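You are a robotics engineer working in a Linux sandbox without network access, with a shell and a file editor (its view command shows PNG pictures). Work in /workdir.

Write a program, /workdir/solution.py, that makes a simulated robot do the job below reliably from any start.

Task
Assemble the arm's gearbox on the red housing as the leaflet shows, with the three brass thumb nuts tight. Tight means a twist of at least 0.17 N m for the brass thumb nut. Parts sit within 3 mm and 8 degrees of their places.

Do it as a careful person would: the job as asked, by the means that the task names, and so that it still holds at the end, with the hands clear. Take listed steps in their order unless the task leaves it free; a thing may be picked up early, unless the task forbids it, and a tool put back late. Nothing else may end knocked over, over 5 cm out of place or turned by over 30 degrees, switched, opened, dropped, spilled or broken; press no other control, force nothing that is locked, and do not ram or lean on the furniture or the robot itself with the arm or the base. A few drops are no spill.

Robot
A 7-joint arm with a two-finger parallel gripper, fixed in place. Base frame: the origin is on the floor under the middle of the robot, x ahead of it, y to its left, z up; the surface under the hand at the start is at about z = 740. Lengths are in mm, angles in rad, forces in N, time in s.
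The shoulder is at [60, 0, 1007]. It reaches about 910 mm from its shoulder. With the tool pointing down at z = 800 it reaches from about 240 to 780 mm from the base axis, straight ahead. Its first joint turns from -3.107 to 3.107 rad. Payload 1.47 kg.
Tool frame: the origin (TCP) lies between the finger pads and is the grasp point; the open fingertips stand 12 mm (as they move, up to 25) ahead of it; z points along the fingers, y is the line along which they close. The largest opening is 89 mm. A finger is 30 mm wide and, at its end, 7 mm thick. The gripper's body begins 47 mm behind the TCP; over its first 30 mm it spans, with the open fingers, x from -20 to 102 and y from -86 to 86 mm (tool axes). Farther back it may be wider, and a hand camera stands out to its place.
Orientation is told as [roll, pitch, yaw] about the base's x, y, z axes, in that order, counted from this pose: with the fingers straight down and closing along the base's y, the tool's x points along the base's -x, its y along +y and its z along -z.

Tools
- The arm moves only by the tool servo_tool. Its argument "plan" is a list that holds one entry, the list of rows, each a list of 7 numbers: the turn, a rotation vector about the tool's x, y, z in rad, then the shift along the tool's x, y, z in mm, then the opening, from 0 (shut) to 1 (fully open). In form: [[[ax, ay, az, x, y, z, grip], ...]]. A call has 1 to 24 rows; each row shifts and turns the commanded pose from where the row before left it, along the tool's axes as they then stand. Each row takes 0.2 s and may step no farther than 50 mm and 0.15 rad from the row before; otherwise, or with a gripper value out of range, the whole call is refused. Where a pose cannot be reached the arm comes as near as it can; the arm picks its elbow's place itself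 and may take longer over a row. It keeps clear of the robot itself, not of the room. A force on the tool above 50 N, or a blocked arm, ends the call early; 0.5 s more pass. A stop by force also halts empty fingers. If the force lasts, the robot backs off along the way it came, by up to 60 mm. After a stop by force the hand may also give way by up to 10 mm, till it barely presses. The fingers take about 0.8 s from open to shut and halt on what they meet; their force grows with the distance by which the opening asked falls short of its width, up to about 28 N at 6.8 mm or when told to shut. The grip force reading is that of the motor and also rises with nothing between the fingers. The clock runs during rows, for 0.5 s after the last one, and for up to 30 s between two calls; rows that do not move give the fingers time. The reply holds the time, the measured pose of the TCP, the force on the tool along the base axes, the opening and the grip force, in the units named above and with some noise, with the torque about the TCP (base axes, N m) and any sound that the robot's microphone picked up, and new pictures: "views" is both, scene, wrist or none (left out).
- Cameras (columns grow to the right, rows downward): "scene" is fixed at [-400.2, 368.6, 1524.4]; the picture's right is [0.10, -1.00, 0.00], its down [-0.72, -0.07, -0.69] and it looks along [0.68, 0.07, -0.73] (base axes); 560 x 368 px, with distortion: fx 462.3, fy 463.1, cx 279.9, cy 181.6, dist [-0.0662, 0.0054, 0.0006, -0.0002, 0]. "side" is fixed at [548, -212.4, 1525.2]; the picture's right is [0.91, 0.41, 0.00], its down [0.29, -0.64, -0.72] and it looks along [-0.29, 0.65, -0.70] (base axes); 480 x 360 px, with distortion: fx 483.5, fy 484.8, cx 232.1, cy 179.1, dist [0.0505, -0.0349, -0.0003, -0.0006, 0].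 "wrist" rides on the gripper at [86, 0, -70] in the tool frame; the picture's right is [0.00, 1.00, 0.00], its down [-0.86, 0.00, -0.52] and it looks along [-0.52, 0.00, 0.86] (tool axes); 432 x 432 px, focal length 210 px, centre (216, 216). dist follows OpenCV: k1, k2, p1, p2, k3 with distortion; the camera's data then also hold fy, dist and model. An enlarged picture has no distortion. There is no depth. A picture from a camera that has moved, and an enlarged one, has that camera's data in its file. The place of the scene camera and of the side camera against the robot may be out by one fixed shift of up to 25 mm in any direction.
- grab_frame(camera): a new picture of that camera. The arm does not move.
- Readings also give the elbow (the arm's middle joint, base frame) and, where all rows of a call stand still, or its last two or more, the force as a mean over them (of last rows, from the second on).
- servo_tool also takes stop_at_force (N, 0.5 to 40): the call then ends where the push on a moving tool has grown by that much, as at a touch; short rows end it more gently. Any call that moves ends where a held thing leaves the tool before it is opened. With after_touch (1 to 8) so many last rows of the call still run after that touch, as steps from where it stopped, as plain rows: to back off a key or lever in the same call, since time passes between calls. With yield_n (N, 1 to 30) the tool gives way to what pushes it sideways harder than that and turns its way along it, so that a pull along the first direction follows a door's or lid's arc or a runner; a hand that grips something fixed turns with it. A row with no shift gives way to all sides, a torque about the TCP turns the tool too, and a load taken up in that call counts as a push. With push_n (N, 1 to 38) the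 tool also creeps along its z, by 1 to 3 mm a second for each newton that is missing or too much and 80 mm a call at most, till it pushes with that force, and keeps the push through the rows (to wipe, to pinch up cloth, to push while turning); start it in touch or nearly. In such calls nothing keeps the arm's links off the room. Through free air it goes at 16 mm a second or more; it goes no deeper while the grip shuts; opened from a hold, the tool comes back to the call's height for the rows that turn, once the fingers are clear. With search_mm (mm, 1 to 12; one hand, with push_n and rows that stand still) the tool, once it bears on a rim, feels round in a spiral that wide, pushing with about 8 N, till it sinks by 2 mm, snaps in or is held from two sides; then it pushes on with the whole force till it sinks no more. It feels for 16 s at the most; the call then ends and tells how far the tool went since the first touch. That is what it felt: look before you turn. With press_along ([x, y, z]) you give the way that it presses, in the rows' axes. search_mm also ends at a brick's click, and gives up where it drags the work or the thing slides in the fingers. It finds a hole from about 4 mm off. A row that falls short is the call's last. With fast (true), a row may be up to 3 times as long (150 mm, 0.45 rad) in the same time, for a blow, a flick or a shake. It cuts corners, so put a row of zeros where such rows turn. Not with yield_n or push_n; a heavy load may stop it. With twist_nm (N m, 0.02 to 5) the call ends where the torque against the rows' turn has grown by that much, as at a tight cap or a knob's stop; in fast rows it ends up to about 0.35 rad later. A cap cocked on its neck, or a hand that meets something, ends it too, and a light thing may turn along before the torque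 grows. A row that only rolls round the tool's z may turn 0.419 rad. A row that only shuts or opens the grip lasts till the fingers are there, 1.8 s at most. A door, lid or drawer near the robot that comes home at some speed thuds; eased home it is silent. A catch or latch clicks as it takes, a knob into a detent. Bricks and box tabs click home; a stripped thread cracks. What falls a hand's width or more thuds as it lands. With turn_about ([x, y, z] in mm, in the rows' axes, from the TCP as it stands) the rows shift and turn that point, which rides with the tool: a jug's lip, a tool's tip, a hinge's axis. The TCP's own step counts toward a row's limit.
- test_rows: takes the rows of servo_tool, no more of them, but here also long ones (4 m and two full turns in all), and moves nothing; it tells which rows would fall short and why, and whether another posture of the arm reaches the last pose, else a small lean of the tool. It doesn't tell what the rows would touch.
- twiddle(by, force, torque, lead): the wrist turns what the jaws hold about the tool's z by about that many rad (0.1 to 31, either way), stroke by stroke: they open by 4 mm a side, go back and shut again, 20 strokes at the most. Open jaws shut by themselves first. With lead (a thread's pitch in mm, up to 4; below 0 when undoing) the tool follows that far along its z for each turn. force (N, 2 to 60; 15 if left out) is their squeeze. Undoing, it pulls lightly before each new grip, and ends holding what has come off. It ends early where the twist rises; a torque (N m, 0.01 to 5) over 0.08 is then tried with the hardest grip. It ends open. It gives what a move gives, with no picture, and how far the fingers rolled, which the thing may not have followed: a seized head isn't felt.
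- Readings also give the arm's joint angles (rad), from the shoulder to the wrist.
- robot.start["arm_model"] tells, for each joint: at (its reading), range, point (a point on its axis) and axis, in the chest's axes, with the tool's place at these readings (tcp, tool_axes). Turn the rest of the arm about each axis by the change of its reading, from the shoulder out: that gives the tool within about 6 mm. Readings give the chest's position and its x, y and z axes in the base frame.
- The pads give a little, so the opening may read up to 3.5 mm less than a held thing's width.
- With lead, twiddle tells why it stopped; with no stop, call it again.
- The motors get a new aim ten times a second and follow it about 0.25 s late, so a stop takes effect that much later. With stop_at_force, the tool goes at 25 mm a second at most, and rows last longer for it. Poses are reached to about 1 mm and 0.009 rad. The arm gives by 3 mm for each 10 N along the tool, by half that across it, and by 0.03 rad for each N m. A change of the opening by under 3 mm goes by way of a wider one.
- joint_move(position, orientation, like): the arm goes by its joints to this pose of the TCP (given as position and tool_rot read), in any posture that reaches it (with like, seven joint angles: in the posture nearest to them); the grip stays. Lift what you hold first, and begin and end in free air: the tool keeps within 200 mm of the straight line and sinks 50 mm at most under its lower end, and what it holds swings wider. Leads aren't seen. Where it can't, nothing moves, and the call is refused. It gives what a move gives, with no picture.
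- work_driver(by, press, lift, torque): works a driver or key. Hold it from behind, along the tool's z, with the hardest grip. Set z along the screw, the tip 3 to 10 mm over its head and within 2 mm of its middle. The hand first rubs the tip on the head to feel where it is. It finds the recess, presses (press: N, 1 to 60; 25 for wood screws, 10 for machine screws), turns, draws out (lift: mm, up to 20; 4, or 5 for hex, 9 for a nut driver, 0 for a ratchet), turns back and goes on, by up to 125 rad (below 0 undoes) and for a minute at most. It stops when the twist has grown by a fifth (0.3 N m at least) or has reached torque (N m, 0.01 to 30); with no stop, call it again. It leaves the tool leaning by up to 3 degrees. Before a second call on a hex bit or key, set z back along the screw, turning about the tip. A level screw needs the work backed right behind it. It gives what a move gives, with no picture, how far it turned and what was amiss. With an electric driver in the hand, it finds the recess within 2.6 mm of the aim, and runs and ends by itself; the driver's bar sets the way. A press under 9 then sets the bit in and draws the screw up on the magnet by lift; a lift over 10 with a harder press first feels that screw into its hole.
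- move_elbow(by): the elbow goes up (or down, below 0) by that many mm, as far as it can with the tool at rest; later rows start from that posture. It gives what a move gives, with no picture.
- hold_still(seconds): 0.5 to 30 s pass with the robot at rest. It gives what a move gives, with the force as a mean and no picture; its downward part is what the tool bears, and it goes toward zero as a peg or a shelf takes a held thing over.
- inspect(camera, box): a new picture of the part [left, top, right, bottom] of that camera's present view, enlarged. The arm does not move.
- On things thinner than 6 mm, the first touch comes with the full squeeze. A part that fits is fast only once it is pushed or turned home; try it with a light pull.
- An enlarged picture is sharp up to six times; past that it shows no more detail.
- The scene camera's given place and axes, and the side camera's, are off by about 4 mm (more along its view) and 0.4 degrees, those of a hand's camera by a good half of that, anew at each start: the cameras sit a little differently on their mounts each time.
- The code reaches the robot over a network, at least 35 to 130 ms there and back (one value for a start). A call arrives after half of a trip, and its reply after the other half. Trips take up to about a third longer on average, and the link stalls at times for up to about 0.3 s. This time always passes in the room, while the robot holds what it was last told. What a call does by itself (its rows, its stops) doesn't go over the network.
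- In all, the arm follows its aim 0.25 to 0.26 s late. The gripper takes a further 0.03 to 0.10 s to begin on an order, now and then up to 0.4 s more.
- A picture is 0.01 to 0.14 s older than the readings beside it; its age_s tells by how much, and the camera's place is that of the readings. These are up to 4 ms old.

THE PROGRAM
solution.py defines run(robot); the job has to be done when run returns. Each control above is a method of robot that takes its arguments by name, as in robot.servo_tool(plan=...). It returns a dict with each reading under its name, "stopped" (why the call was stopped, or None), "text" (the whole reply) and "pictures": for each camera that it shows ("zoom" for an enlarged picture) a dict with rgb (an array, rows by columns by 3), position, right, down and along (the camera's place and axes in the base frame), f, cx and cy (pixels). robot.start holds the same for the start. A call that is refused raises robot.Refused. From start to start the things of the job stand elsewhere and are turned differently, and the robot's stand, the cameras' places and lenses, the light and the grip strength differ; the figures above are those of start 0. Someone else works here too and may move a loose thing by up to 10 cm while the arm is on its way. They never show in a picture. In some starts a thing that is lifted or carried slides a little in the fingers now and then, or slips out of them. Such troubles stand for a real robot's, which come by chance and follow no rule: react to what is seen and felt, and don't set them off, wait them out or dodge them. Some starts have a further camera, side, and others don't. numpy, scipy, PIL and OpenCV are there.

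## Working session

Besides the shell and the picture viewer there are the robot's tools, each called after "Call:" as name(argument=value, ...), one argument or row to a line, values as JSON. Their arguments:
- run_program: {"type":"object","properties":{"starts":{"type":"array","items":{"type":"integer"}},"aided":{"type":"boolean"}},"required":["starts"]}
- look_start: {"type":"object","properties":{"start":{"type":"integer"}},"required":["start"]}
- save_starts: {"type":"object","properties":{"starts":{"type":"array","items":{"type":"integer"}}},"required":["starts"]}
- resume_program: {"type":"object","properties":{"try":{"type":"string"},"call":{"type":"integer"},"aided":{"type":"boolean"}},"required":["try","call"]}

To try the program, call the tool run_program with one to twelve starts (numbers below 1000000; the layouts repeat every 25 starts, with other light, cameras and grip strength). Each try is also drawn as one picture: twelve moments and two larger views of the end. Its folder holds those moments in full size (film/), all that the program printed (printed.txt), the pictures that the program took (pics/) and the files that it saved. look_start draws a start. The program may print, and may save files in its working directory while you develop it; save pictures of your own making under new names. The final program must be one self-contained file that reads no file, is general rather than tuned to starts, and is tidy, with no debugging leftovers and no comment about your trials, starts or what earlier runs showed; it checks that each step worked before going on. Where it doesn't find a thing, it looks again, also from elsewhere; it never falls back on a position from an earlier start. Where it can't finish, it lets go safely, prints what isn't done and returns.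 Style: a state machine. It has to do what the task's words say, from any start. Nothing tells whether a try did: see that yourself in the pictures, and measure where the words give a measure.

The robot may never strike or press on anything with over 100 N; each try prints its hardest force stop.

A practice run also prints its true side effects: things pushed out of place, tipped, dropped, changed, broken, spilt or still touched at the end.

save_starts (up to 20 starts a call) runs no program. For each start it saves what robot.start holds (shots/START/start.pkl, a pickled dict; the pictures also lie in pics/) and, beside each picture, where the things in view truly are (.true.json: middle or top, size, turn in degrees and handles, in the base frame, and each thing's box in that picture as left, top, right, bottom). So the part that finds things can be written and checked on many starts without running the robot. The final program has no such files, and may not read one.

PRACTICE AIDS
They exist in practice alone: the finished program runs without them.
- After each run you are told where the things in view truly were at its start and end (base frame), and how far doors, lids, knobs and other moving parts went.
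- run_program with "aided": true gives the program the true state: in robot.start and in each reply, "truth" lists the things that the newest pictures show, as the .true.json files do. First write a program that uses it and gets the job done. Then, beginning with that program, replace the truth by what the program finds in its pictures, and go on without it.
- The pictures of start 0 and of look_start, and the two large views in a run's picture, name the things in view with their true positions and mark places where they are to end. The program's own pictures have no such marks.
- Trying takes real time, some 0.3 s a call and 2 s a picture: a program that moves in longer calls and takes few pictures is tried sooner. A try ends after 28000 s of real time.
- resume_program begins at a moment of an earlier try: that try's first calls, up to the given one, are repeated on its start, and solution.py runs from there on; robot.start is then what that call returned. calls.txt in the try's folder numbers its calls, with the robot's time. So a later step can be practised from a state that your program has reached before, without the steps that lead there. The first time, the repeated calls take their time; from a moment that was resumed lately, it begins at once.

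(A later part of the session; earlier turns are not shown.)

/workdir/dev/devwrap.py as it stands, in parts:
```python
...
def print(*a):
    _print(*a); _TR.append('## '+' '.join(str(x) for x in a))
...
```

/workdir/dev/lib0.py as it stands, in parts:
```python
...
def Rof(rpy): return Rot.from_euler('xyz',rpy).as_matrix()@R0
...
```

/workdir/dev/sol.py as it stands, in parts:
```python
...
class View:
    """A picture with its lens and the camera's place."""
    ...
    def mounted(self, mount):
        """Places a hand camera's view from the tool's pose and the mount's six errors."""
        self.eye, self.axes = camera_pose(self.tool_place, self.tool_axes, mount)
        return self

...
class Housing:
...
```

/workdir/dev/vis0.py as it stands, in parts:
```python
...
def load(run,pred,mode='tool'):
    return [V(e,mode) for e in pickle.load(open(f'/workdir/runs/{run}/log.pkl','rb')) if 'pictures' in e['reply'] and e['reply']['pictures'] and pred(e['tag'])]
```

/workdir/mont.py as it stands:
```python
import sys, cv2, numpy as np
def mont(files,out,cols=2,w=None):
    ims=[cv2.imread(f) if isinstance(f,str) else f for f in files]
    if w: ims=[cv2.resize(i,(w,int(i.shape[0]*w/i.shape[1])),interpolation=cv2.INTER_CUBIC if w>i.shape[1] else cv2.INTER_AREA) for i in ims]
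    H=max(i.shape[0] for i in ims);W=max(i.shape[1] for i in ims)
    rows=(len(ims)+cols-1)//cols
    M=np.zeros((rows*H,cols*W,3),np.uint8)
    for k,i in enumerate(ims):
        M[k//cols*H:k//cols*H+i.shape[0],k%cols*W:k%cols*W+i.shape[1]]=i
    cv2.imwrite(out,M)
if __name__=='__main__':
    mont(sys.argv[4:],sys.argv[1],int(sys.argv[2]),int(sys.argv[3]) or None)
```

Call:
run_program(
  starts=[25,26,27,28,29,30],
  aided=true,
)

```text
start 25: the program ran to its end; ended at 89 s after 56 calls; force stops 0; side effects: none; picture: runs/006_start25/film.png
truly, at the start (base frame, mm): brass cam middle [407.0, 456.0, 746.0], turned 179.0 degrees; ball bearing middle [218.0, 809.0, 746.0], turned -153.0 degrees; lobed disc middle [201.0, 387.0, 749.0], turned -58.0 degrees; roller middle [285.0, 325.0, 750.0], turned 87.0 degrees; roller middle [110.0, 562.0, 750.0], turned -140.0 degrees; roller middle [2.0, 534.0, 750.0], turned 69.0 degrees; roller middle [107.0, 491.0, 750.0], turned 129.0 degrees; roller middle [96.0, 388.0, 750.0], turned 36.0 degrees; roller middle [196.0, 662.0, 750.0], turned -154.0 degrees; roller middle [26.0, 596.0, 750.0], turned -93.0 degrees; output flange middle [337.0, 199.0, 764.0], turned -99.0 degrees; spoked cover middle [561.0, 309.0, 748.0], turned 66.0 degrees; brass thumb nut middle [287.0, 572.0, 747.0], turned 127.0 degrees; brass thumb nut middle [128.0, 652.0, 747.0], turned -21.0 degrees; brass thumb nut middle [188.0, 595.0, 747.0], turned 5.0 degrees
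truly, at the end (base frame, mm): brass cam middle [407.0, 456.0, 746.0], turned 179.0 degrees; ball bearing middle [218.0, 809.0, 746.0], turned -153.0 degrees; lobed disc middle [201.0, 387.0, 749.0], turned -58.0 degrees; roller middle [285.0, 325.0, 750.0], turned 87.0 degrees; roller middle [110.0, 562.0, 750.0], turned -140.0 degrees; roller middle [2.0, 534.0, 750.0], turned 69.0 degrees; roller middle [107.0, 491.0, 750.0], turned 129.0 degrees; roller middle [96.0, 388.0, 750.0], turned 36.0 degrees; roller middle [196.0, 662.0, 750.0], turned -154.0 degrees; roller middle [26.0, 596.0, 750.0], turned -93.0 degrees; output flange middle [337.0, 199.0, 764.0], turned -99.0 degrees; spoked cover middle [561.0, 309.0, 748.0], turned 66.0 degrees; brass thumb nut middle [287.0, 572.0, 747.0], turned 127.0 degrees; brass thumb nut middle [128.0, 652.0, 747.0], turned -21.0 degrees; brass thumb nut middle [188.0, 595.0, 747.0], turned 5.0 degrees; folded club t-shirt middle [-194.0, 743.0, 771.0], turned -44.0 degrees
truly, parts that move: teal mailer left inner wall turns from 90 (shut) to 0 (open) degrees: -0 at the start, -0 to -0 on the way, -0 at the end
Housing(middle=array([267.17, 479.4 ]), top=np.float64(797.7060414444726), angle=np.float64(5.4967845100342565)) [-0.91 -1.92  0.51 -0.   -0.    0.  ] [-47.34  46.47] 0.05061580979255003 155.29351465622773

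start 26: the program ran to its end; ended at 95 s after 58 calls; force stops 0; side effects: none; picture: runs/006_start26/film.png
truly, at the start (base frame, mm): brass cam middle [527.0, 94.0, 746.0], turned -106.0 degrees; ball bearing middle [503.0, 168.0, 746.0], turned -97.0 degrees; lobed disc middle [534.0, -128.0, 749.0], turned 85.0 degrees; roller middle [480.0, 216.0, 750.0], turned 68.0 degrees; roller middle [685.0, 28.0, 750.0], turned 34.0 degrees; roller middle [402.0, -41.0, 750.0], turned 155.0 degrees; roller middle [652.0, 66.0, 750.0], turned 161.0 degrees; roller middle [630.0, 255.0, 750.0], turned 97.0 degrees; roller middle [510.0, 55.0, 750.0], turned -101.0 degrees; roller middle [710.0, 90.0, 750.0], turned -151.0 degrees; output flange middle [434.0, -233.0, 764.0], turned 166.0 degrees; spoked cover middle [683.0, -171.0, 748.0], turned -176.0 degrees; brass thumb nut middle [496.0, -10.0, 747.0], turned 11.0 degrees; brass thumb nut middle [571.0, 275.0, 747.0], turned 18.0 degrees; brass thumb nut middle [604.0, 209.0, 747.0], turned 76.0 degrees
truly, at the end (base frame, mm): brass cam middle [527.0, 94.0, 746.0], turned -106.0 degrees; ball bearing middle [503.0, 168.0, 746.0], turned -97.0 degrees; lobed disc middle [534.0, -128.0, 749.0], turned 85.0 degrees; roller middle [480.0, 216.0, 750.0], turned 68.0 degrees; roller middle [685.0, 28.0, 750.0], turned 34.0 degrees; roller middle [402.0, -41.0, 750.0], turned 155.0 degrees; roller middle [652.0, 66.0, 750.0], turned 161.0 degrees; roller middle [630.0, 255.0, 750.0], turned 97.0 degrees; roller middle [510.0, 55.0, 750.0], turned -101.0 degrees; roller middle [710.0, 90.0, 750.0], turned -151.0 degrees; output flange middle [434.0, -233.0, 764.0], turned 166.0 degrees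; spoked cover middle [683.0, -171.0, 748.0], turned -176.0 degrees; brass thumb nut middle [496.0, -10.0, 747.0], turned 11.0 degrees; brass thumb nut middle [571.0, 275.0, 747.0], turned 18.0 degrees; brass thumb nut middle [604.0, 209.0, 747.0], turned 76.0 degrees; folded club t-shirt middle [438.0, 513.0, 771.0], turned -89.0 degrees
truly, parts that move: teal mailer left inner wall turns from 90 (shut) to 0 (open) degrees: -0 at the start, -0 to -0 on the way, -0 at the end
Housing(middle=array([578.03,   0.18]), top=np.float64(797.1843534064161), angle=np.float64(4.713272851821698)) [2.36 2.22 2.83 0.   0.   0.  ] [269.54  -0.67] 0.06041801324412946 155.54322988110562

start 27: the program ran to its end; ended at 94 s after 55 calls; force stops 0; side effects: none; picture: runs/006_start27/film.png
truly, at the start (base frame, mm): brass cam middle [180.0, 380.0, 746.0], turned 99.0 degrees; ball bearing middle [40.0, 539.0, 746.0], turned 149.0 degrees; lobed disc middle [312.0, 364.0, 749.0], turned 123.0 degrees; roller middle [103.0, 643.0, 750.0], turned -66.0 degrees; roller middle [258.0, 420.0, 750.0], turned 139.0 degrees; roller middle [119.0, 561.0, 750.0], turned -103.0 degrees; roller middle [218.0, 681.0, 750.0], turned 42.0 degrees; roller middle [89.0, 745.0, 750.0], turned 74.0 degrees; roller middle [-34.0, 625.0, 750.0], turned -73.0 degrees; roller middle [136.0, 494.0, 750.0], turned -150.0 degrees; output flange middle [364.0, 203.0, 764.0], turned 110.0 degrees; spoked cover middle [517.0, 413.0, 748.0], turned 132.0 degrees; brass thumb nut middle [227.0, 455.0, 747.0], turned -165.0 degrees; brass thumb nut middle [450.0, 491.0, 747.0], turned -15.0 degrees; brass thumb nut middle [181.0, 770.0, 747.0], turned 105.0 degrees
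truly, at the end (base frame, mm): brass cam middle [180.0, 380.0, 746.0], turned 99.0 degrees; ball bearing middle [40.0, 539.0, 746.0], turned 149.0 degrees; lobed disc middle [312.0, 364.0, 749.0], turned 123.0 degrees; roller middle [103.0, 643.0, 750.0], turned -66.0 degrees; roller middle [258.0, 420.0, 750.0], turned 139.0 degrees; roller middle [119.0, 561.0, 750.0], turned -103.0 degrees; roller middle [218.0, 681.0, 750.0], turned 42.0 degrees; roller middle [89.0, 745.0, 750.0], turned 74.0 degrees; roller middle [-34.0, 625.0, 750.0], turned -73.0 degrees; roller middle [136.0, 494.0, 750.0], turned -150.0 degrees; output flange middle [364.0, 203.0, 764.0], turned 110.0 degrees; spoked cover middle [517.0, 413.0, 748.0], turned 132.0 degrees; brass thumb nut middle [227.0, 455.0, 747.0], turned -165.0 degrees; brass thumb nut middle [450.0, 491.0, 747.0], turned -15.0 degrees; brass thumb nut middle [181.0, 770.0, 747.0], turned 105.0 degrees; leaflet middle [429.0, 744.0, 873.0], turned -43.0 degrees
truly, parts that move: teal mailer left inner wall turns from 90 (shut) to 0 (open) degrees: -0 at the start, -0 to -0 on the way, -0 at the end
Housing(middle=array([302.67, 514.71]), top=np.float64(798.053580207658), angle=np.float64(5.496604017045841)) [ 1.04  2.08 -2.85  0.   -0.    0.  ] [314.44  45.15] 0.05145333988641412 152.40798650860512

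start 28: the program ran to its end; ended at 85 s after 57 calls; force stops 0; side effects: none; picture: runs/006_start28/film.png
truly, at the start (base frame, mm): brass cam middle [140.0, 685.0, 746.0], turned 9.0 degrees; ball bearing middle [194.0, 344.0, 746.0], turned 117.0 degrees; lobed disc middle [347.0, 307.0, 749.0], turned -42.0 degrees; roller middle [271.0, 343.0, 750.0], turned -166.0 degrees; roller middle [257.0, 623.0, 750.0], turned -145.0 degrees; roller middle [202.0, 529.0, 750.0], turned 151.0 degrees; roller middle [425.0, 431.0, 750.0], turned 115.0 degrees; roller middle [107.0, 597.0, 750.0], turned -107.0 degrees; roller middle [369.0, 689.0, 750.0], turned -1.0 degrees; roller middle [122.0, 528.0, 750.0], turned 29.0 degrees; output flange middle [452.0, 141.0, 764.0], turned -134.0 degrees; spoked cover middle [519.0, 353.0, 748.0], turned 143.0 degrees; brass thumb nut middle [262.0, 686.0, 747.0], turned 117.0 degrees; brass thumb nut middle [23.0, 626.0, 747.0], turned 40.0 degrees; brass thumb nut middle [173.0, 786.0, 747.0], turned -46.0 degrees; teal mailer left inner wall middle [548.0, 143.0, 741.0], turned to -0.0 degrees (shut 90.0, open 0.0)
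truly, at the end (base frame, mm): brass cam middle [140.0, 685.0, 746.0], turned 9.0 degrees; ball bearing middle [194.0, 344.0, 746.0], turned 117.0 degrees; lobed disc middle [347.0, 307.0, 749.0], turned -42.0 degrees; roller middle [271.0, 343.0, 750.0], turned -166.0 degrees; roller middle [257.0, 623.0, 750.0], turned -145.0 degrees; roller middle [202.0, 529.0, 750.0], turned 151.0 degrees; roller middle [425.0, 431.0, 750.0], turned 115.0 degrees; roller middle [107.0, 597.0, 750.0], turned -107.0 degrees; roller middle [369.0, 689.0, 750.0], turned -1.0 degrees; roller middle [122.0, 528.0, 750.0], turned 29.0 degrees; output flange middle [452.0, 141.0, 764.0], turned -134.0 degrees; spoked cover middle [519.0, 353.0, 748.0], turned 143.0 degrees; brass thumb nut middle [262.0, 686.0, 747.0], turned 117.0 degrees; brass thumb nut middle [23.0, 626.0, 747.0], turned 40.0 degrees; brass thumb nut middle [173.0, 786.0, 747.0], turned -46.0 degrees; folded club t-shirt middle [-123.0, 743.0, 771.0], turned -44.0 degrees
truly, parts that move: teal mailer left inner wall turns from 90 (shut) to 0 (open) degrees: -0 at the start, -0 to -0 on the way, -0 at the end
Housing(middle=array([337.97, 479.37]), top=np.float64(797.7291050865256), angle=np.float64(5.494974755198516)) [ 2.07 -3.18 -1.88 -0.01 -0.01  0.  ] [-46.84  44.5 ] 0.05683982933144193 155.450604874154

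start 29: the program ran to its end; ended at 87 s after 56 calls; force stops 0; side effects: none; picture: runs/006_start29/film.png
truly, at the start (base frame, mm): brass cam middle [145.0, 445.0, 746.0], turned -61.0 degrees; ball bearing middle [318.0, 389.0, 746.0], turned 8.0 degrees; lobed disc middle [194.0, 297.0, 749.0], turned 100.0 degrees; roller middle [348.0, 330.0, 750.0], turned 19.0 degrees; roller middle [111.0, 569.0, 750.0], turned -145.0 degrees; roller middle [102.0, 484.0, 750.0], turned 145.0 degrees; roller middle [283.0, 615.0, 750.0], turned -93.0 degrees; roller middle [175.0, 476.0, 750.0], turned -142.0 degrees; roller middle [229.0, 757.0, 750.0], turned -173.0 degrees; roller middle [90.0, 436.0, 750.0], turned -152.0 degrees; output flange middle [468.0, 269.0, 764.0], turned 140.0 degrees; spoked cover middle [434.0, 453.0, 748.0], turned -94.0 degrees; brass thumb nut middle [91.0, 655.0, 747.0], turned 37.0 degrees; brass thumb nut middle [226.0, 556.0, 747.0], turned 137.0 degrees; brass thumb nut middle [319.0, 553.0, 747.0], turned -65.0 degrees; teal mailer left inner wall middle [477.0, 143.0, 741.0], turned to -0.0 degrees (shut 90.0, open 0.0)
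truly, at the end (base frame, mm): brass cam middle [145.0, 445.0, 746.0], turned -61.0 degrees; lobed disc middle [194.0, 297.0, 749.0], turned 100.0 degrees; roller middle [348.0, 330.0, 750.0], turned 19.0 degrees; roller middle [111.0, 569.0, 750.0], turned -145.0 degrees; roller middle [102.0, 484.0, 750.0], turned 145.0 degrees; roller middle [283.0, 615.0, 750.0], turned -93.0 degrees; roller middle [175.0, 476.0, 750.0], turned -142.0 degrees; roller middle [229.0, 757.0, 750.0], turned -173.0 degrees; roller middle [90.0, 436.0, 750.0], turned -152.0 degrees; output flange middle [468.0, 269.0, 764.0], turned 140.0 degrees; spoked cover middle [434.0, 453.0, 748.0], turned -94.0 degrees; brass thumb nut middle [91.0, 655.0, 747.0], turned 37.0 degrees; brass thumb nut middle [226.0, 556.0, 747.0], turned 137.0 degrees; brass thumb nut middle [319.0, 553.0, 747.0], turned -65.0 degrees; folded club t-shirt middle [-194.0, 743.0, 771.0], turned -44.0 degrees; folded club t-shirt middle [-195.0, 748.0, 750.0], turned -46.0 degrees
truly, parts that move: teal mailer left inner wall turns from 90 (shut) to 0 (open) degrees: -0 at the start, -0 to -0 on the way, -0 at the end
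Housing(middle=array([267.35, 479.48]), top=np.float64(796.9789673330034), angle=np.float64(5.49975311528504)) [ 0.77  1.16 -0.27  0.   -0.   -0.  ] [314.14  46.77] 0.052443828895956515 153.58171303298894

start 30: the program ran to its end; ended at 82 s after 55 calls; force stops 0; side effects: none; picture: runs/006_start30/film.png
truly, at the start (base frame, mm): brass cam middle [528.0, 618.0, 746.0], turned -120.0 degrees; ball bearing middle [352.0, 764.0, 746.0], turned 115.0 degrees; lobed disc middle [358.0, 389.0, 749.0], turned -81.0 degrees; roller middle [596.0, 411.0, 750.0], turned 39.0 degrees; roller middle [275.0, 557.0, 750.0], turned -78.0 degrees; roller middle [266.0, 673.0, 750.0], turned -33.0 degrees; roller middle [560.0, 463.0, 750.0], turned -174.0 degrees; roller middle [388.0, 637.0, 750.0], turned 121.0 degrees; roller middle [288.0, 437.0, 750.0], turned -151.0 degrees; roller middle [365.0, 558.0, 750.0], turned -44.0 degrees; output flange middle [561.0, 264.0, 764.0], turned 48.0 degrees; spoked cover middle [675.0, 345.0, 748.0], turned -47.0 degrees; brass thumb nut middle [186.0, 574.0, 747.0], turned 131.0 degrees; brass thumb nut middle [235.0, 753.0, 747.0], turned 93.0 degrees; brass thumb nut middle [434.0, 748.0, 747.0], turned -57.0 degrees
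truly, at the end (base frame, mm): brass cam middle [528.0, 618.0, 746.0], turned -120.0 degrees; ball bearing middle [352.0, 764.0, 746.0], turned 115.0 degrees; lobed disc middle [358.0, 389.0, 749.0], turned -81.0 degrees; roller middle [596.0, 411.0, 750.0], turned 39.0 degrees; roller middle [275.0, 557.0, 750.0], turned -78.0 degrees; roller middle [266.0, 673.0, 750.0], turned -33.0 degrees; roller middle [560.0, 463.0, 750.0], turned -174.0 degrees; roller middle [388.0, 637.0, 750.0], turned 121.0 degrees; roller middle [288.0, 437.0, 750.0], turned -151.0 degrees; roller middle [365.0, 558.0, 750.0], turned -44.0 degrees; output flange middle [561.0, 264.0, 764.0], turned 48.0 degrees; spoked cover middle [675.0, 345.0, 748.0], turned -47.0 degrees; brass thumb nut middle [186.0, 574.0, 747.0], turned 131.0 degrees; brass thumb nut middle [235.0, 753.0, 747.0], turned 93.0 degrees; brass thumb nut middle [434.0, 748.0, 747.0], turned -57.0 degrees; folded club t-shirt middle [-17.0, 779.0, 771.0], turned -44.0 degrees
truly, parts that move: teal mailer left inner wall turns from 90 (shut) to 0 (open) degrees: -0 at the start, -0 to -0 on the way, -0 at the end
Housing(middle=array([444.01, 514.81]), top=np.float64(797.7161535105853), angle=np.float64(5.499303174112403)) [ 5.54  0.51 -2.53 -0.   -0.   -0.  ] [315.15  44.09] 0.07061093232922756 154.88899619244998
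```

Call:
run_program(
  starts=[31,32,33,34,10,36],
  aided=true,
)

```text
start 31: the program ran to its end; ended at 90 s after 56 calls; force stops 0; side effects: none; picture: runs/007_start31/film.png
truly, at the start (base frame, mm): brass cam middle [520.0, 522.0, 746.0], turned -114.0 degrees; ball bearing middle [472.0, 350.0, 746.0], turned 104.0 degrees; lobed disc middle [499.0, 66.0, 749.0], turned -26.0 degrees; roller middle [366.0, 281.0, 750.0], turned 119.0 degrees; roller middle [324.0, 323.0, 750.0], turned 114.0 degrees; roller middle [563.0, 258.0, 750.0], turned 105.0 degrees; roller middle [331.0, 364.0, 750.0], turned 180.0 degrees; roller middle [381.0, 195.0, 750.0], turned 34.0 degrees; roller middle [393.0, 238.0, 750.0], turned 16.0 degrees; roller middle [396.0, 504.0, 750.0], turned 95.0 degrees; output flange middle [320.0, -74.0, 764.0], turned -16.0 degrees; spoked cover middle [555.0, -126.0, 748.0], turned 78.0 degrees; brass thumb nut middle [389.0, 451.0, 747.0], turned 38.0 degrees; brass thumb nut middle [306.0, 513.0, 747.0], turned -87.0 degrees; brass thumb nut middle [573.0, 390.0, 747.0], turned -141.0 degrees
truly, at the end (base frame, mm): brass cam middle [520.0, 522.0, 746.0], turned -114.0 degrees; ball bearing middle [472.0, 350.0, 746.0], turned 104.0 degrees; lobed disc middle [499.0, 66.0, 749.0], turned -26.0 degrees; roller middle [366.0, 281.0, 750.0], turned 119.0 degrees; roller middle [324.0, 323.0, 750.0], turned 114.0 degrees; roller middle [563.0, 258.0, 750.0], turned 105.0 degrees; roller middle [331.0, 364.0, 750.0], turned 180.0 degrees; roller middle [381.0, 195.0, 750.0], turned 34.0 degrees; roller middle [393.0, 238.0, 750.0], turned 16.0 degrees; roller middle [396.0, 504.0, 750.0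], turned 95.0 degrees; output flange middle [320.0, -74.0, 764.0], turned -16.0 degrees; spoked cover middle [555.0, -126.0, 748.0], turned 78.0 degrees; brass thumb nut middle [389.0, 451.0, 747.0], turned 38.0 degrees; brass thumb nut middle [306.0, 513.0, 747.0], turned -87.0 degrees; brass thumb nut middle [573.0, 390.0, 747.0], turned -141.0 degrees; folded club t-shirt middle [338.0, 713.0, 771.0], turned -89.0 degrees
truly, parts that move: teal mailer left inner wall turns from 90 (shut) to 0 (open) degrees: -0 at the start, -0 to -0 on the way, -0 at the end; teal mailer left lid wing turns from 90 (shut) to 0 (open) degrees: 0 at the start, 0 to 0 on the way, 0 at the end
Housing(middle=array([478.06, 200.24]), top=np.float64(797.694511443801), angle=np.float64(4.712256653364153)) [-0.15 -0.03 -0.14 -0.    0.    0.  ] [269.95   1.63] 0.05412034996210715 154.17713394769504

start 32: the program ran to its end; ended at 87 s after 56 calls; force stops 0; side effects: none; picture: runs/007_start32/film.png
truly, at the start (base frame, mm): brass cam middle [340.0, 333.0, 746.0], turned 154.0 degrees; ball bearing middle [396.0, 574.0, 746.0], turned -17.0 degrees; lobed disc middle [262.0, 543.0, 749.0], turned -172.0 degrees; roller middle [285.0, 303.0, 750.0], turned -106.0 degrees; roller middle [462.0, 383.0, 750.0], turned -164.0 degrees; roller middle [304.0, 233.0, 750.0], turned -72.0 degrees; roller middle [194.0, 725.0, 750.0], turned -46.0 degrees; roller middle [280.0, 413.0, 750.0], turned 37.0 degrees; roller middle [136.0, 496.0, 750.0], turned 60.0 degrees; roller middle [98.0, 577.0, 750.0], turned 159.0 degrees; output flange middle [422.0, 235.0, 764.0], turned 153.0 degrees; spoked cover middle [585.0, 337.0, 748.0], turned 127.0 degrees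; brass thumb nut middle [408.0, 394.0, 747.0], turned -29.0 degrees; brass thumb nut middle [255.0, 740.0, 747.0], turned 178.0 degrees; brass thumb nut middle [166.0, 570.0, 747.0], turned 68.0 degrees; teal mailer left inner wall middle [548.0, 143.0, 741.0], turned to -0.0 degrees (shut 90.0, open 0.0)
truly, at the end (base frame, mm): brass cam middle [340.0, 333.0, 746.0], turned 154.0 degrees; ball bearing middle [396.0, 574.0, 746.0], turned -17.0 degrees; lobed disc middle [262.0, 543.0, 749.0], turned -172.0 degrees; roller middle [285.0, 303.0, 750.0], turned -106.0 degrees; roller middle [462.0, 383.0, 750.0], turned -164.0 degrees; roller middle [304.0, 233.0, 750.0], turned -72.0 degrees; roller middle [194.0, 725.0, 750.0], turned -46.0 degrees; roller middle [280.0, 413.0, 750.0], turned 37.0 degrees; roller middle [136.0, 496.0, 750.0], turned 60.0 degrees; roller middle [98.0, 577.0, 750.0], turned 159.0 degrees; output flange middle [422.0, 235.0, 764.0], turned 153.0 degrees; spoked cover middle [585.0, 337.0, 748.0], turned 127.0 degrees; brass thumb nut middle [408.0, 394.0, 747.0], turned -29.0 degrees; brass thumb nut middle [255.0, 740.0, 747.0], turned 178.0 degrees; brass thumb nut middle [166.0, 570.0, 747.0], turned 68.0 degrees; folded club t-shirt middle [-123.0, 743.0, 771.0], turned -44.0 degrees
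truly, parts that move: teal mailer left inner wall turns from 90 (shut) to 0 (open) degrees: -0 at the start, -0 to -0 on the way, -0 at the end
Housing(middle=array([338.09, 479.47]), top=np.float64(797.5036035819868), angle=np.float64(5.4988496860870475)) [-1.5   0.69  1.14  0.   -0.   -0.  ] [-45.32  45.92] 0.054017185044285404 155.4866771002332

start 33: the program ran to its end; ended at 88 s after 58 calls; force stops 0; side effects: none; picture: runs/007_start33/film.png
truly, at the start (base frame, mm): brass cam middle [587.0, 100.0, 746.0], turned -62.0 degrees; ball bearing middle [464.0, 320.0, 746.0], turned 5.0 degrees; lobed disc middle [320.0, 32.0, 749.0], turned -54.0 degrees; roller middle [374.0, 232.0, 750.0], turned 90.0 degrees; roller middle [400.0, 156.0, 750.0], turned 54.0 degrees; roller middle [438.0, 383.0, 750.0], turned -68.0 degrees; roller middle [607.0, 61.0, 750.0], turned -101.0 degrees; roller middle [589.0, 154.0, 750.0], turned -6.0 degrees; roller middle [558.0, 293.0, 750.0], turned -110.0 degrees; roller middle [321.0, 199.0, 750.0], turned 154.0 degrees; output flange middle [311.0, -208.0, 764.0], turned 146.0 degrees; spoked cover middle [486.0, -174.0, 748.0], turned 170.0 degrees; brass thumb nut middle [353.0, 132.0, 747.0], turned -154.0 degrees; brass thumb nut middle [556.0, 438.0, 747.0], turned -176.0 degrees; brass thumb nut middle [473.0, 246.0, 747.0], turned -101.0 degrees; folded club t-shirt middle [338.0, 613.0, 771.0], turned -89.0 degrees
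truly, at the end (base frame, mm): brass cam middle [587.0, 100.0, 746.0], turned -62.0 degrees; ball bearing middle [464.0, 320.0, 746.0], turned 5.0 degrees; lobed disc middle [320.0, 32.0, 749.0], turned -54.0 degrees; roller middle [374.0, 232.0, 750.0], turned 90.0 degrees; roller middle [400.0, 156.0, 750.0], turned 54.0 degrees; roller middle [438.0, 383.0, 750.0], turned -68.0 degrees; roller middle [607.0, 61.0, 750.0], turned -101.0 degrees; roller middle [589.0, 154.0, 750.0], turned -6.0 degrees; roller middle [558.0, 293.0, 750.0], turned -110.0 degrees; roller middle [321.0, 199.0, 750.0], turned 154.0 degrees; output flange middle [311.0, -208.0, 764.0], turned 146.0 degrees; spoked cover middle [486.0, -174.0, 748.0], turned 170.0 degrees; brass thumb nut middle [353.0, 132.0, 747.0], turned -154.0 degrees; brass thumb nut middle [556.0, 438.0, 747.0], turned -176.0 degrees; brass thumb nut middle [473.0, 246.0, 747.0], turned -101.0 degrees; leaflet middle [800.0, 60.0, 873.0], turned -89.0 degrees
truly, parts that move: teal mailer left inner wall turns from 90 (shut) to 0 (open) degrees: -0 at the start, -0 to -0 on the way, -0 at the end
Housing(middle=array([477.9 , 100.29]), top=np.float64(798.0620623929252), angle=np.float64(4.714653989417039)) [-2.96 -1.74  0.33  0.    0.    0.  ] [269.48   0.68] 0.049451729022727035 156.20237642558638

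start 34: the program ran to its end; ended at 83 s after 56 calls; force stops 0; side effects: none; picture: runs/007_start34/film.png
truly, at the start (base frame, mm): brass cam middle [297.0, 501.0, 746.0], turned -157.0 degrees; ball bearing middle [231.0, 690.0, 746.0], turned 157.0 degrees; lobed disc middle [468.0, 292.0, 749.0], turned 146.0 degrees; roller middle [142.0, 479.0, 750.0], turned -123.0 degrees; roller middle [233.0, 535.0, 750.0], turned -150.0 degrees; roller middle [485.0, 603.0, 750.0], turned -158.0 degrees; roller middle [398.0, 341.0, 750.0], turned -46.0 degrees; roller middle [324.0, 423.0, 750.0], turned -179.0 degrees; roller middle [88.0, 561.0, 750.0], turned -170.0 degrees; roller middle [344.0, 325.0, 750.0], turned -12.0 degrees; output flange middle [508.0, 167.0, 764.0], turned 41.0 degrees; spoked cover middle [547.0, 427.0, 748.0], turned -110.0 degrees; brass thumb nut middle [395.0, 652.0, 747.0], turned -72.0 degrees; brass thumb nut middle [313.0, 788.0, 747.0], turned -98.0 degrees; brass thumb nut middle [415.0, 596.0, 747.0], turned 80.0 degrees; teal mailer left inner wall middle [619.0, 143.0, 741.0], turned to -0.0 degrees (shut 90.0, open 0.0)
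truly, at the end (base frame, mm): brass cam middle [297.0, 501.0, 746.0], turned -157.0 degrees; ball bearing middle [231.0, 690.0, 746.0], turned 157.0 degrees; lobed disc middle [468.0, 292.0, 749.0], turned 146.0 degrees; roller middle [142.0, 479.0, 750.0], turned -123.0 degrees; roller middle [233.0, 535.0, 750.0], turned -150.0 degrees; roller middle [485.0, 603.0, 750.0], turned -158.0 degrees; roller middle [398.0, 341.0, 750.0], turned -46.0 degrees; roller middle [324.0, 423.0, 750.0], turned -179.0 degrees; roller middle [88.0, 561.0, 750.0], turned -170.0 degrees; roller middle [344.0, 325.0, 750.0], turned -12.0 degrees; output flange middle [508.0, 167.0, 764.0], turned 41.0 degrees; spoked cover middle [547.0, 427.0, 748.0], turned -110.0 degrees; brass thumb nut middle [395.0, 652.0, 747.0], turned -72.0 degrees; brass thumb nut middle [313.0, 788.0, 747.0], turned -98.0 degrees; brass thumb nut middle [415.0, 596.0, 747.0], turned 80.0 degrees; folded club t-shirt middle [-52.0, 743.0, 771.0], turned -44.0 degrees
truly, parts that move: teal mailer left inner wall turns from 90 (shut) to 0 (open) degrees: -0 at the start, -0 to -0 on the way, -0 at the end
Housing(middle=array([408.75, 479.41]), top=np.float64(797.6432434539566), angle=np.float64(5.494722628261159)) [-1.21 -1.69  1.87 -0.   -0.    0.  ] [314.19  44.9 ] 0.0527703146068661 154.99417944128203

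start 10: the program ran to its end; ended at 90 s after 58 calls; force stops 0; side effects: none; picture: runs/007_start10/film.png
truly, at the start (base frame, mm): brass cam middle [265.0, 201.0, 746.0], turned -57.0 degrees; ball bearing middle [584.0, 136.0, 746.0], turned 57.0 degrees; lobed disc middle [405.0, 240.0, 749.0], turned -168.0 degrees; roller middle [526.0, 306.0, 750.0], turned 59.0 degrees; roller middle [319.0, 287.0, 750.0], turned 122.0 degrees; roller middle [577.0, 376.0, 750.0], turned -7.0 degrees; roller middle [448.0, 483.0, 750.0], turned 106.0 degrees; roller middle [595.0, 329.0, 750.0], turned -145.0 degrees; roller middle [463.0, 321.0, 750.0], turned -77.0 degrees; roller middle [348.0, 108.0, 750.0], turned -35.0 degrees; output flange middle [420.0, -31.0, 764.0], turned 3.0 degrees; spoked cover middle [542.0, -176.0, 748.0], turned 35.0 degrees; brass thumb nut middle [365.0, 422.0, 747.0], turned -138.0 degrees; brass thumb nut middle [291.0, 371.0, 747.0], turned -77.0 degrees; brass thumb nut middle [340.0, 348.0, 747.0], turned 35.0 degrees
truly, at the end (base frame, mm): brass cam middle [265.0, 201.0, 746.0], turned -57.0 degrees; ball bearing middle [584.0, 136.0, 746.0], turned 57.0 degrees; lobed disc middle [405.0, 240.0, 749.0], turned -168.0 degrees; roller middle [526.0, 306.0, 750.0], turned 59.0 degrees; roller middle [319.0, 287.0, 750.0], turned 122.0 degrees; roller middle [577.0, 376.0, 750.0], turned -7.0 degrees; roller middle [448.0, 483.0, 750.0], turned 106.0 degrees; roller middle [595.0, 329.0, 750.0], turned -145.0 degrees; roller middle [463.0, 321.0, 750.0], turned -77.0 degrees; roller middle [348.0, 108.0, 750.0], turned -35.0 degrees; output flange middle [420.0, -31.0, 764.0], turned 3.0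 degrees; spoked cover middle [542.0, -176.0, 748.0], turned 35.0 degrees; brass thumb nut middle [365.0, 422.0, 747.0], turned -138.0 degrees; brass thumb nut middle [291.0, 371.0, 747.0], turned -77.0 degrees; brass thumb nut middle [340.0, 348.0, 747.0], turned 35.0 degrees; folded club t-shirt middle [338.0, 663.0, 771.0], turned -89.0 degrees
truly, parts that move: teal mailer left inner wall turns from 90 (shut) to 0 (open) degrees: -0 at the start, -0 to -0 on the way, -0 at the end
Housing(middle=array([478.  , 150.14]), top=np.float64(797.8752452373732), angle=np.float64(4.71685874298199)) [ 0.19 -0.47 -0.43  0.    0.   -0.  ] [269.67  -0.17] 0.054467387310255626 156.00658726671261

start 36: the program ran to its end; ended at 90 s after 57 calls; force stops 0; side effects: none; picture: runs/007_start36/film.png
truly, at the start (base frame, mm): brass cam middle [496.0, 190.0, 746.0], turned 97.0 degrees; ball bearing middle [542.0, 107.0, 746.0], turned -87.0 degrees; lobed disc middle [309.0, -79.0, 749.0], turned -77.0 degrees; roller middle [464.0, 135.0, 750.0], turned 100.0 degrees; roller middle [321.0, 147.0, 750.0], turned 30.0 degrees; roller middle [539.0, 151.0, 750.0], turned -69.0 degrees; roller middle [368.0, 128.0, 750.0], turned -44.0 degrees; roller middle [307.0, 235.0, 750.0], turned -146.0 degrees; roller middle [230.0, 255.0, 750.0], turned 13.0 degrees; roller middle [488.0, 272.0, 750.0], turned 78.0 degrees; output flange middle [289.0, -269.0, 764.0], turned -30.0 degrees; spoked cover middle [473.0, -126.0, 748.0], turned -110.0 degrees; brass thumb nut middle [450.0, 181.0, 747.0], turned -41.0 degrees; brass thumb nut middle [351.0, 18.0, 747.0], turned -46.0 degrees; brass thumb nut middle [574.0, 248.0, 747.0], turned -54.0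 degrees; leaflet middle [749.0, 84.0, 873.0], turned -88.0 degrees
truly, at the end (base frame, mm): brass cam middle [496.0, 190.0, 746.0], turned 97.0 degrees; ball bearing middle [542.0, 107.0, 746.0], turned -87.0 degrees; lobed disc middle [309.0, -79.0, 749.0], turned -77.0 degrees; roller middle [464.0, 135.0, 750.0], turned 100.0 degrees; roller middle [321.0, 147.0, 750.0], turned 30.0 degrees; roller middle [539.0, 151.0, 750.0], turned -69.0 degrees; roller middle [368.0, 128.0, 750.0], turned -44.0 degrees; roller middle [307.0, 235.0, 750.0], turned -146.0 degrees; roller middle [230.0, 255.0, 750.0], turned 13.0 degrees; roller middle [488.0, 272.0, 750.0], turned 78.0 degrees; output flange middle [289.0, -269.0, 764.0], turned -30.0 degrees; spoked cover middle [473.0, -126.0, 748.0], turned -110.0 degrees; brass thumb nut middle [450.0, 181.0, 747.0], turned -41.0 degrees; brass thumb nut middle [351.0, 18.0, 747.0], turned -46.0 degrees; brass thumb nut middle [574.0, 248.0, 747.0], turned -54.0 degrees; leaflet middle [749.0, 84.0, 873.0], turned -88.0 degrees
truly, parts that move: teal mailer left inner wall turns from 90 (shut) to 0 (open) degrees: -0 at the start, -0 to -0 on the way, -0 at the end
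Housing(middle=array([427.98,  50.2 ]), top=np.float64(797.4930306793365), angle=np.float64(4.712562670843213)) [ 1.73  2.78 -1.6   0.    0.    0.  ] [268.63  -0.58] 0.05623278405998377 153.0832369032158
```

```bash
cd /workdir/dev
cat > data.py <<'E'
import pickle,glob,sys,numpy as np,cv2
sys.path.insert(0,'/workdir')
from mont import mont
from sol import *
from lib0 import Rof
np.set_printoptions(precision=2,suppress=True,linewidth=200)
KN=('cam','bearing','disc','roller','flange','cover','nut')
def mkview(e):
    p=dict(list(e['reply']['pictures'].values())[0]); p['rgb']=cv2.imdecode(p['rgb'],1)
    v=View(p,np.array(e['state']['position']),Rof(e['state']['tool_rot'])).mounted(e['mount']); v.e=e; return v
def loadrun(d):
    D=pickle.load(open(d+'/log.pkl','rb')); x=D['extra'] or {}; T={}
    for e in D['log']:
        for t in e['reply'].get('truth',[]):
            if t['name'].split()[-1] in KN: T[(t['name'].split()[-1],tuple(t['centre']))]=t
    h=Housing(x['middle'],x['top'],x['angle']) if 'middle' in x else None
    return D['log'],x,h,T
def views(log,pred): return [mkview(e) for e in log if e['reply'].get('pictures') and pred(e['tag'])]
def bgr(v): return np.nan_to_num(v.image if hasattr(v,'image') else v).astype('u1')[...,::-1].copy()
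RUNS=sorted(glob.glob('/workdir/runs/00[67]_*'))
E
python3 - <<'E'
from data import *
ims=[]
for d in RUNS:
    log,x,h,T=loadrun(d)
    print(d[-7:],max(abs(e['state']['joint angles'][2]) for e in log),sum(e['name']=='joint_move' for e in log),len(T))
for d in (RUNS[0],RUNS[5],RUNS[6]):
    log,x,h,T=loadrun(d); ims+=[bgr(v) for v in views(log,lambda t:t=='survey')]
mont(ims,'/tmp/a.png',8,210)
E
```

```text
start25 0.616 1 15
start26 0.902 2 15
start27 0.393 0 15
start28 0.651 2 15
start29 0.995 1 15
start30 0.431 0 15
start10 1.443 1 15
start31 0.67 1 15
start32 0.682 1 15
start33 1.056 1 15
start34 0.621 1 15
start36 0.688 1 15
```

View /tmp/a.png

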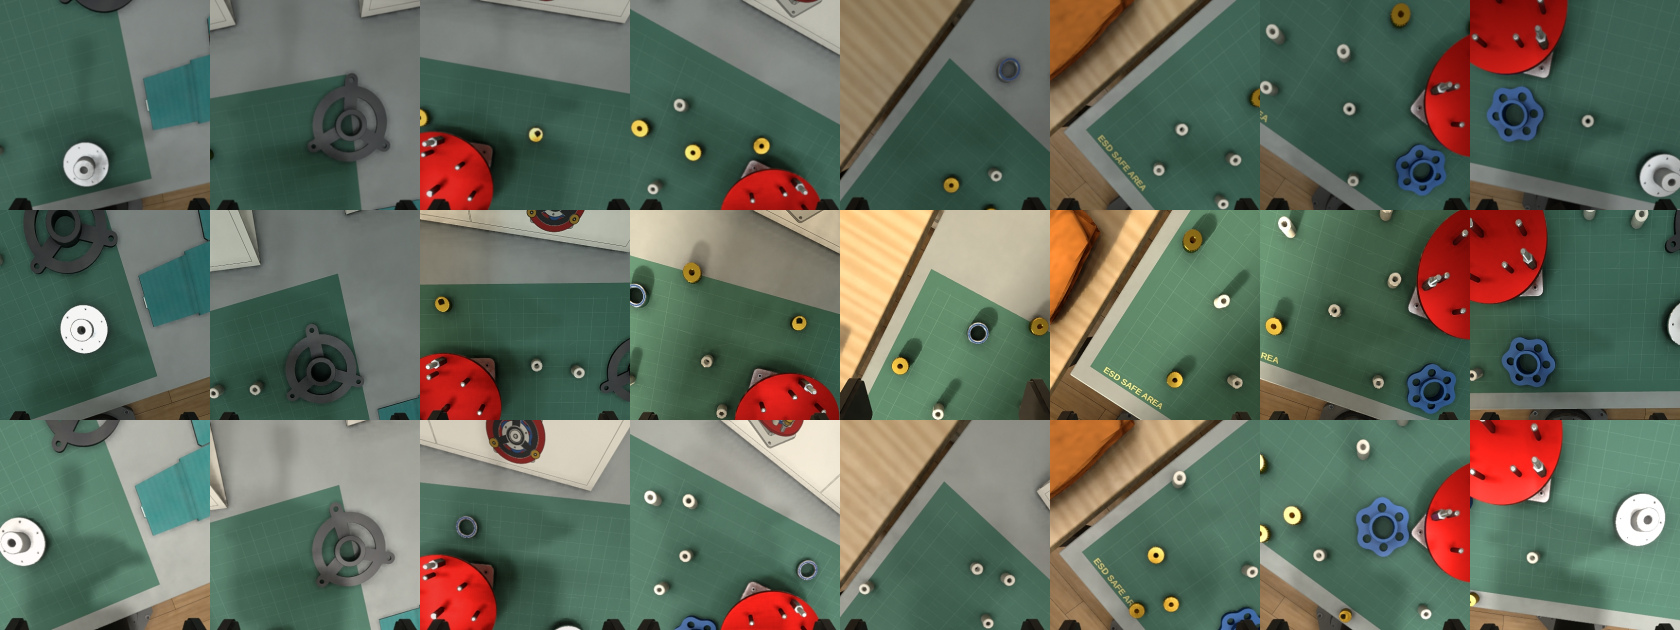

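```bash
cd /workdir/dev; python3 - <<'E'
from data import *
rows={k:[] for k in KN}; extra={'roller':[], 'nut':[]}
for d in RUNS:
    log,x,h,T=loadrun(d)
    for k in KN:
        vs=views(log,lambda t:t=='look '+k); f=lambda v:bgr(v)[70:362,70:362] if k in('cam','roller','nut','bearing') else bgr(v)
        rows[k].append(f(vs[0]))
        if k in extra: extra[k].append(f(vs[-1]))
mont(sum(rows.values(),[])+extra['roller']+extra['nut'],'/tmp/a.png',12,140)
E
```

```text
(no output)
```

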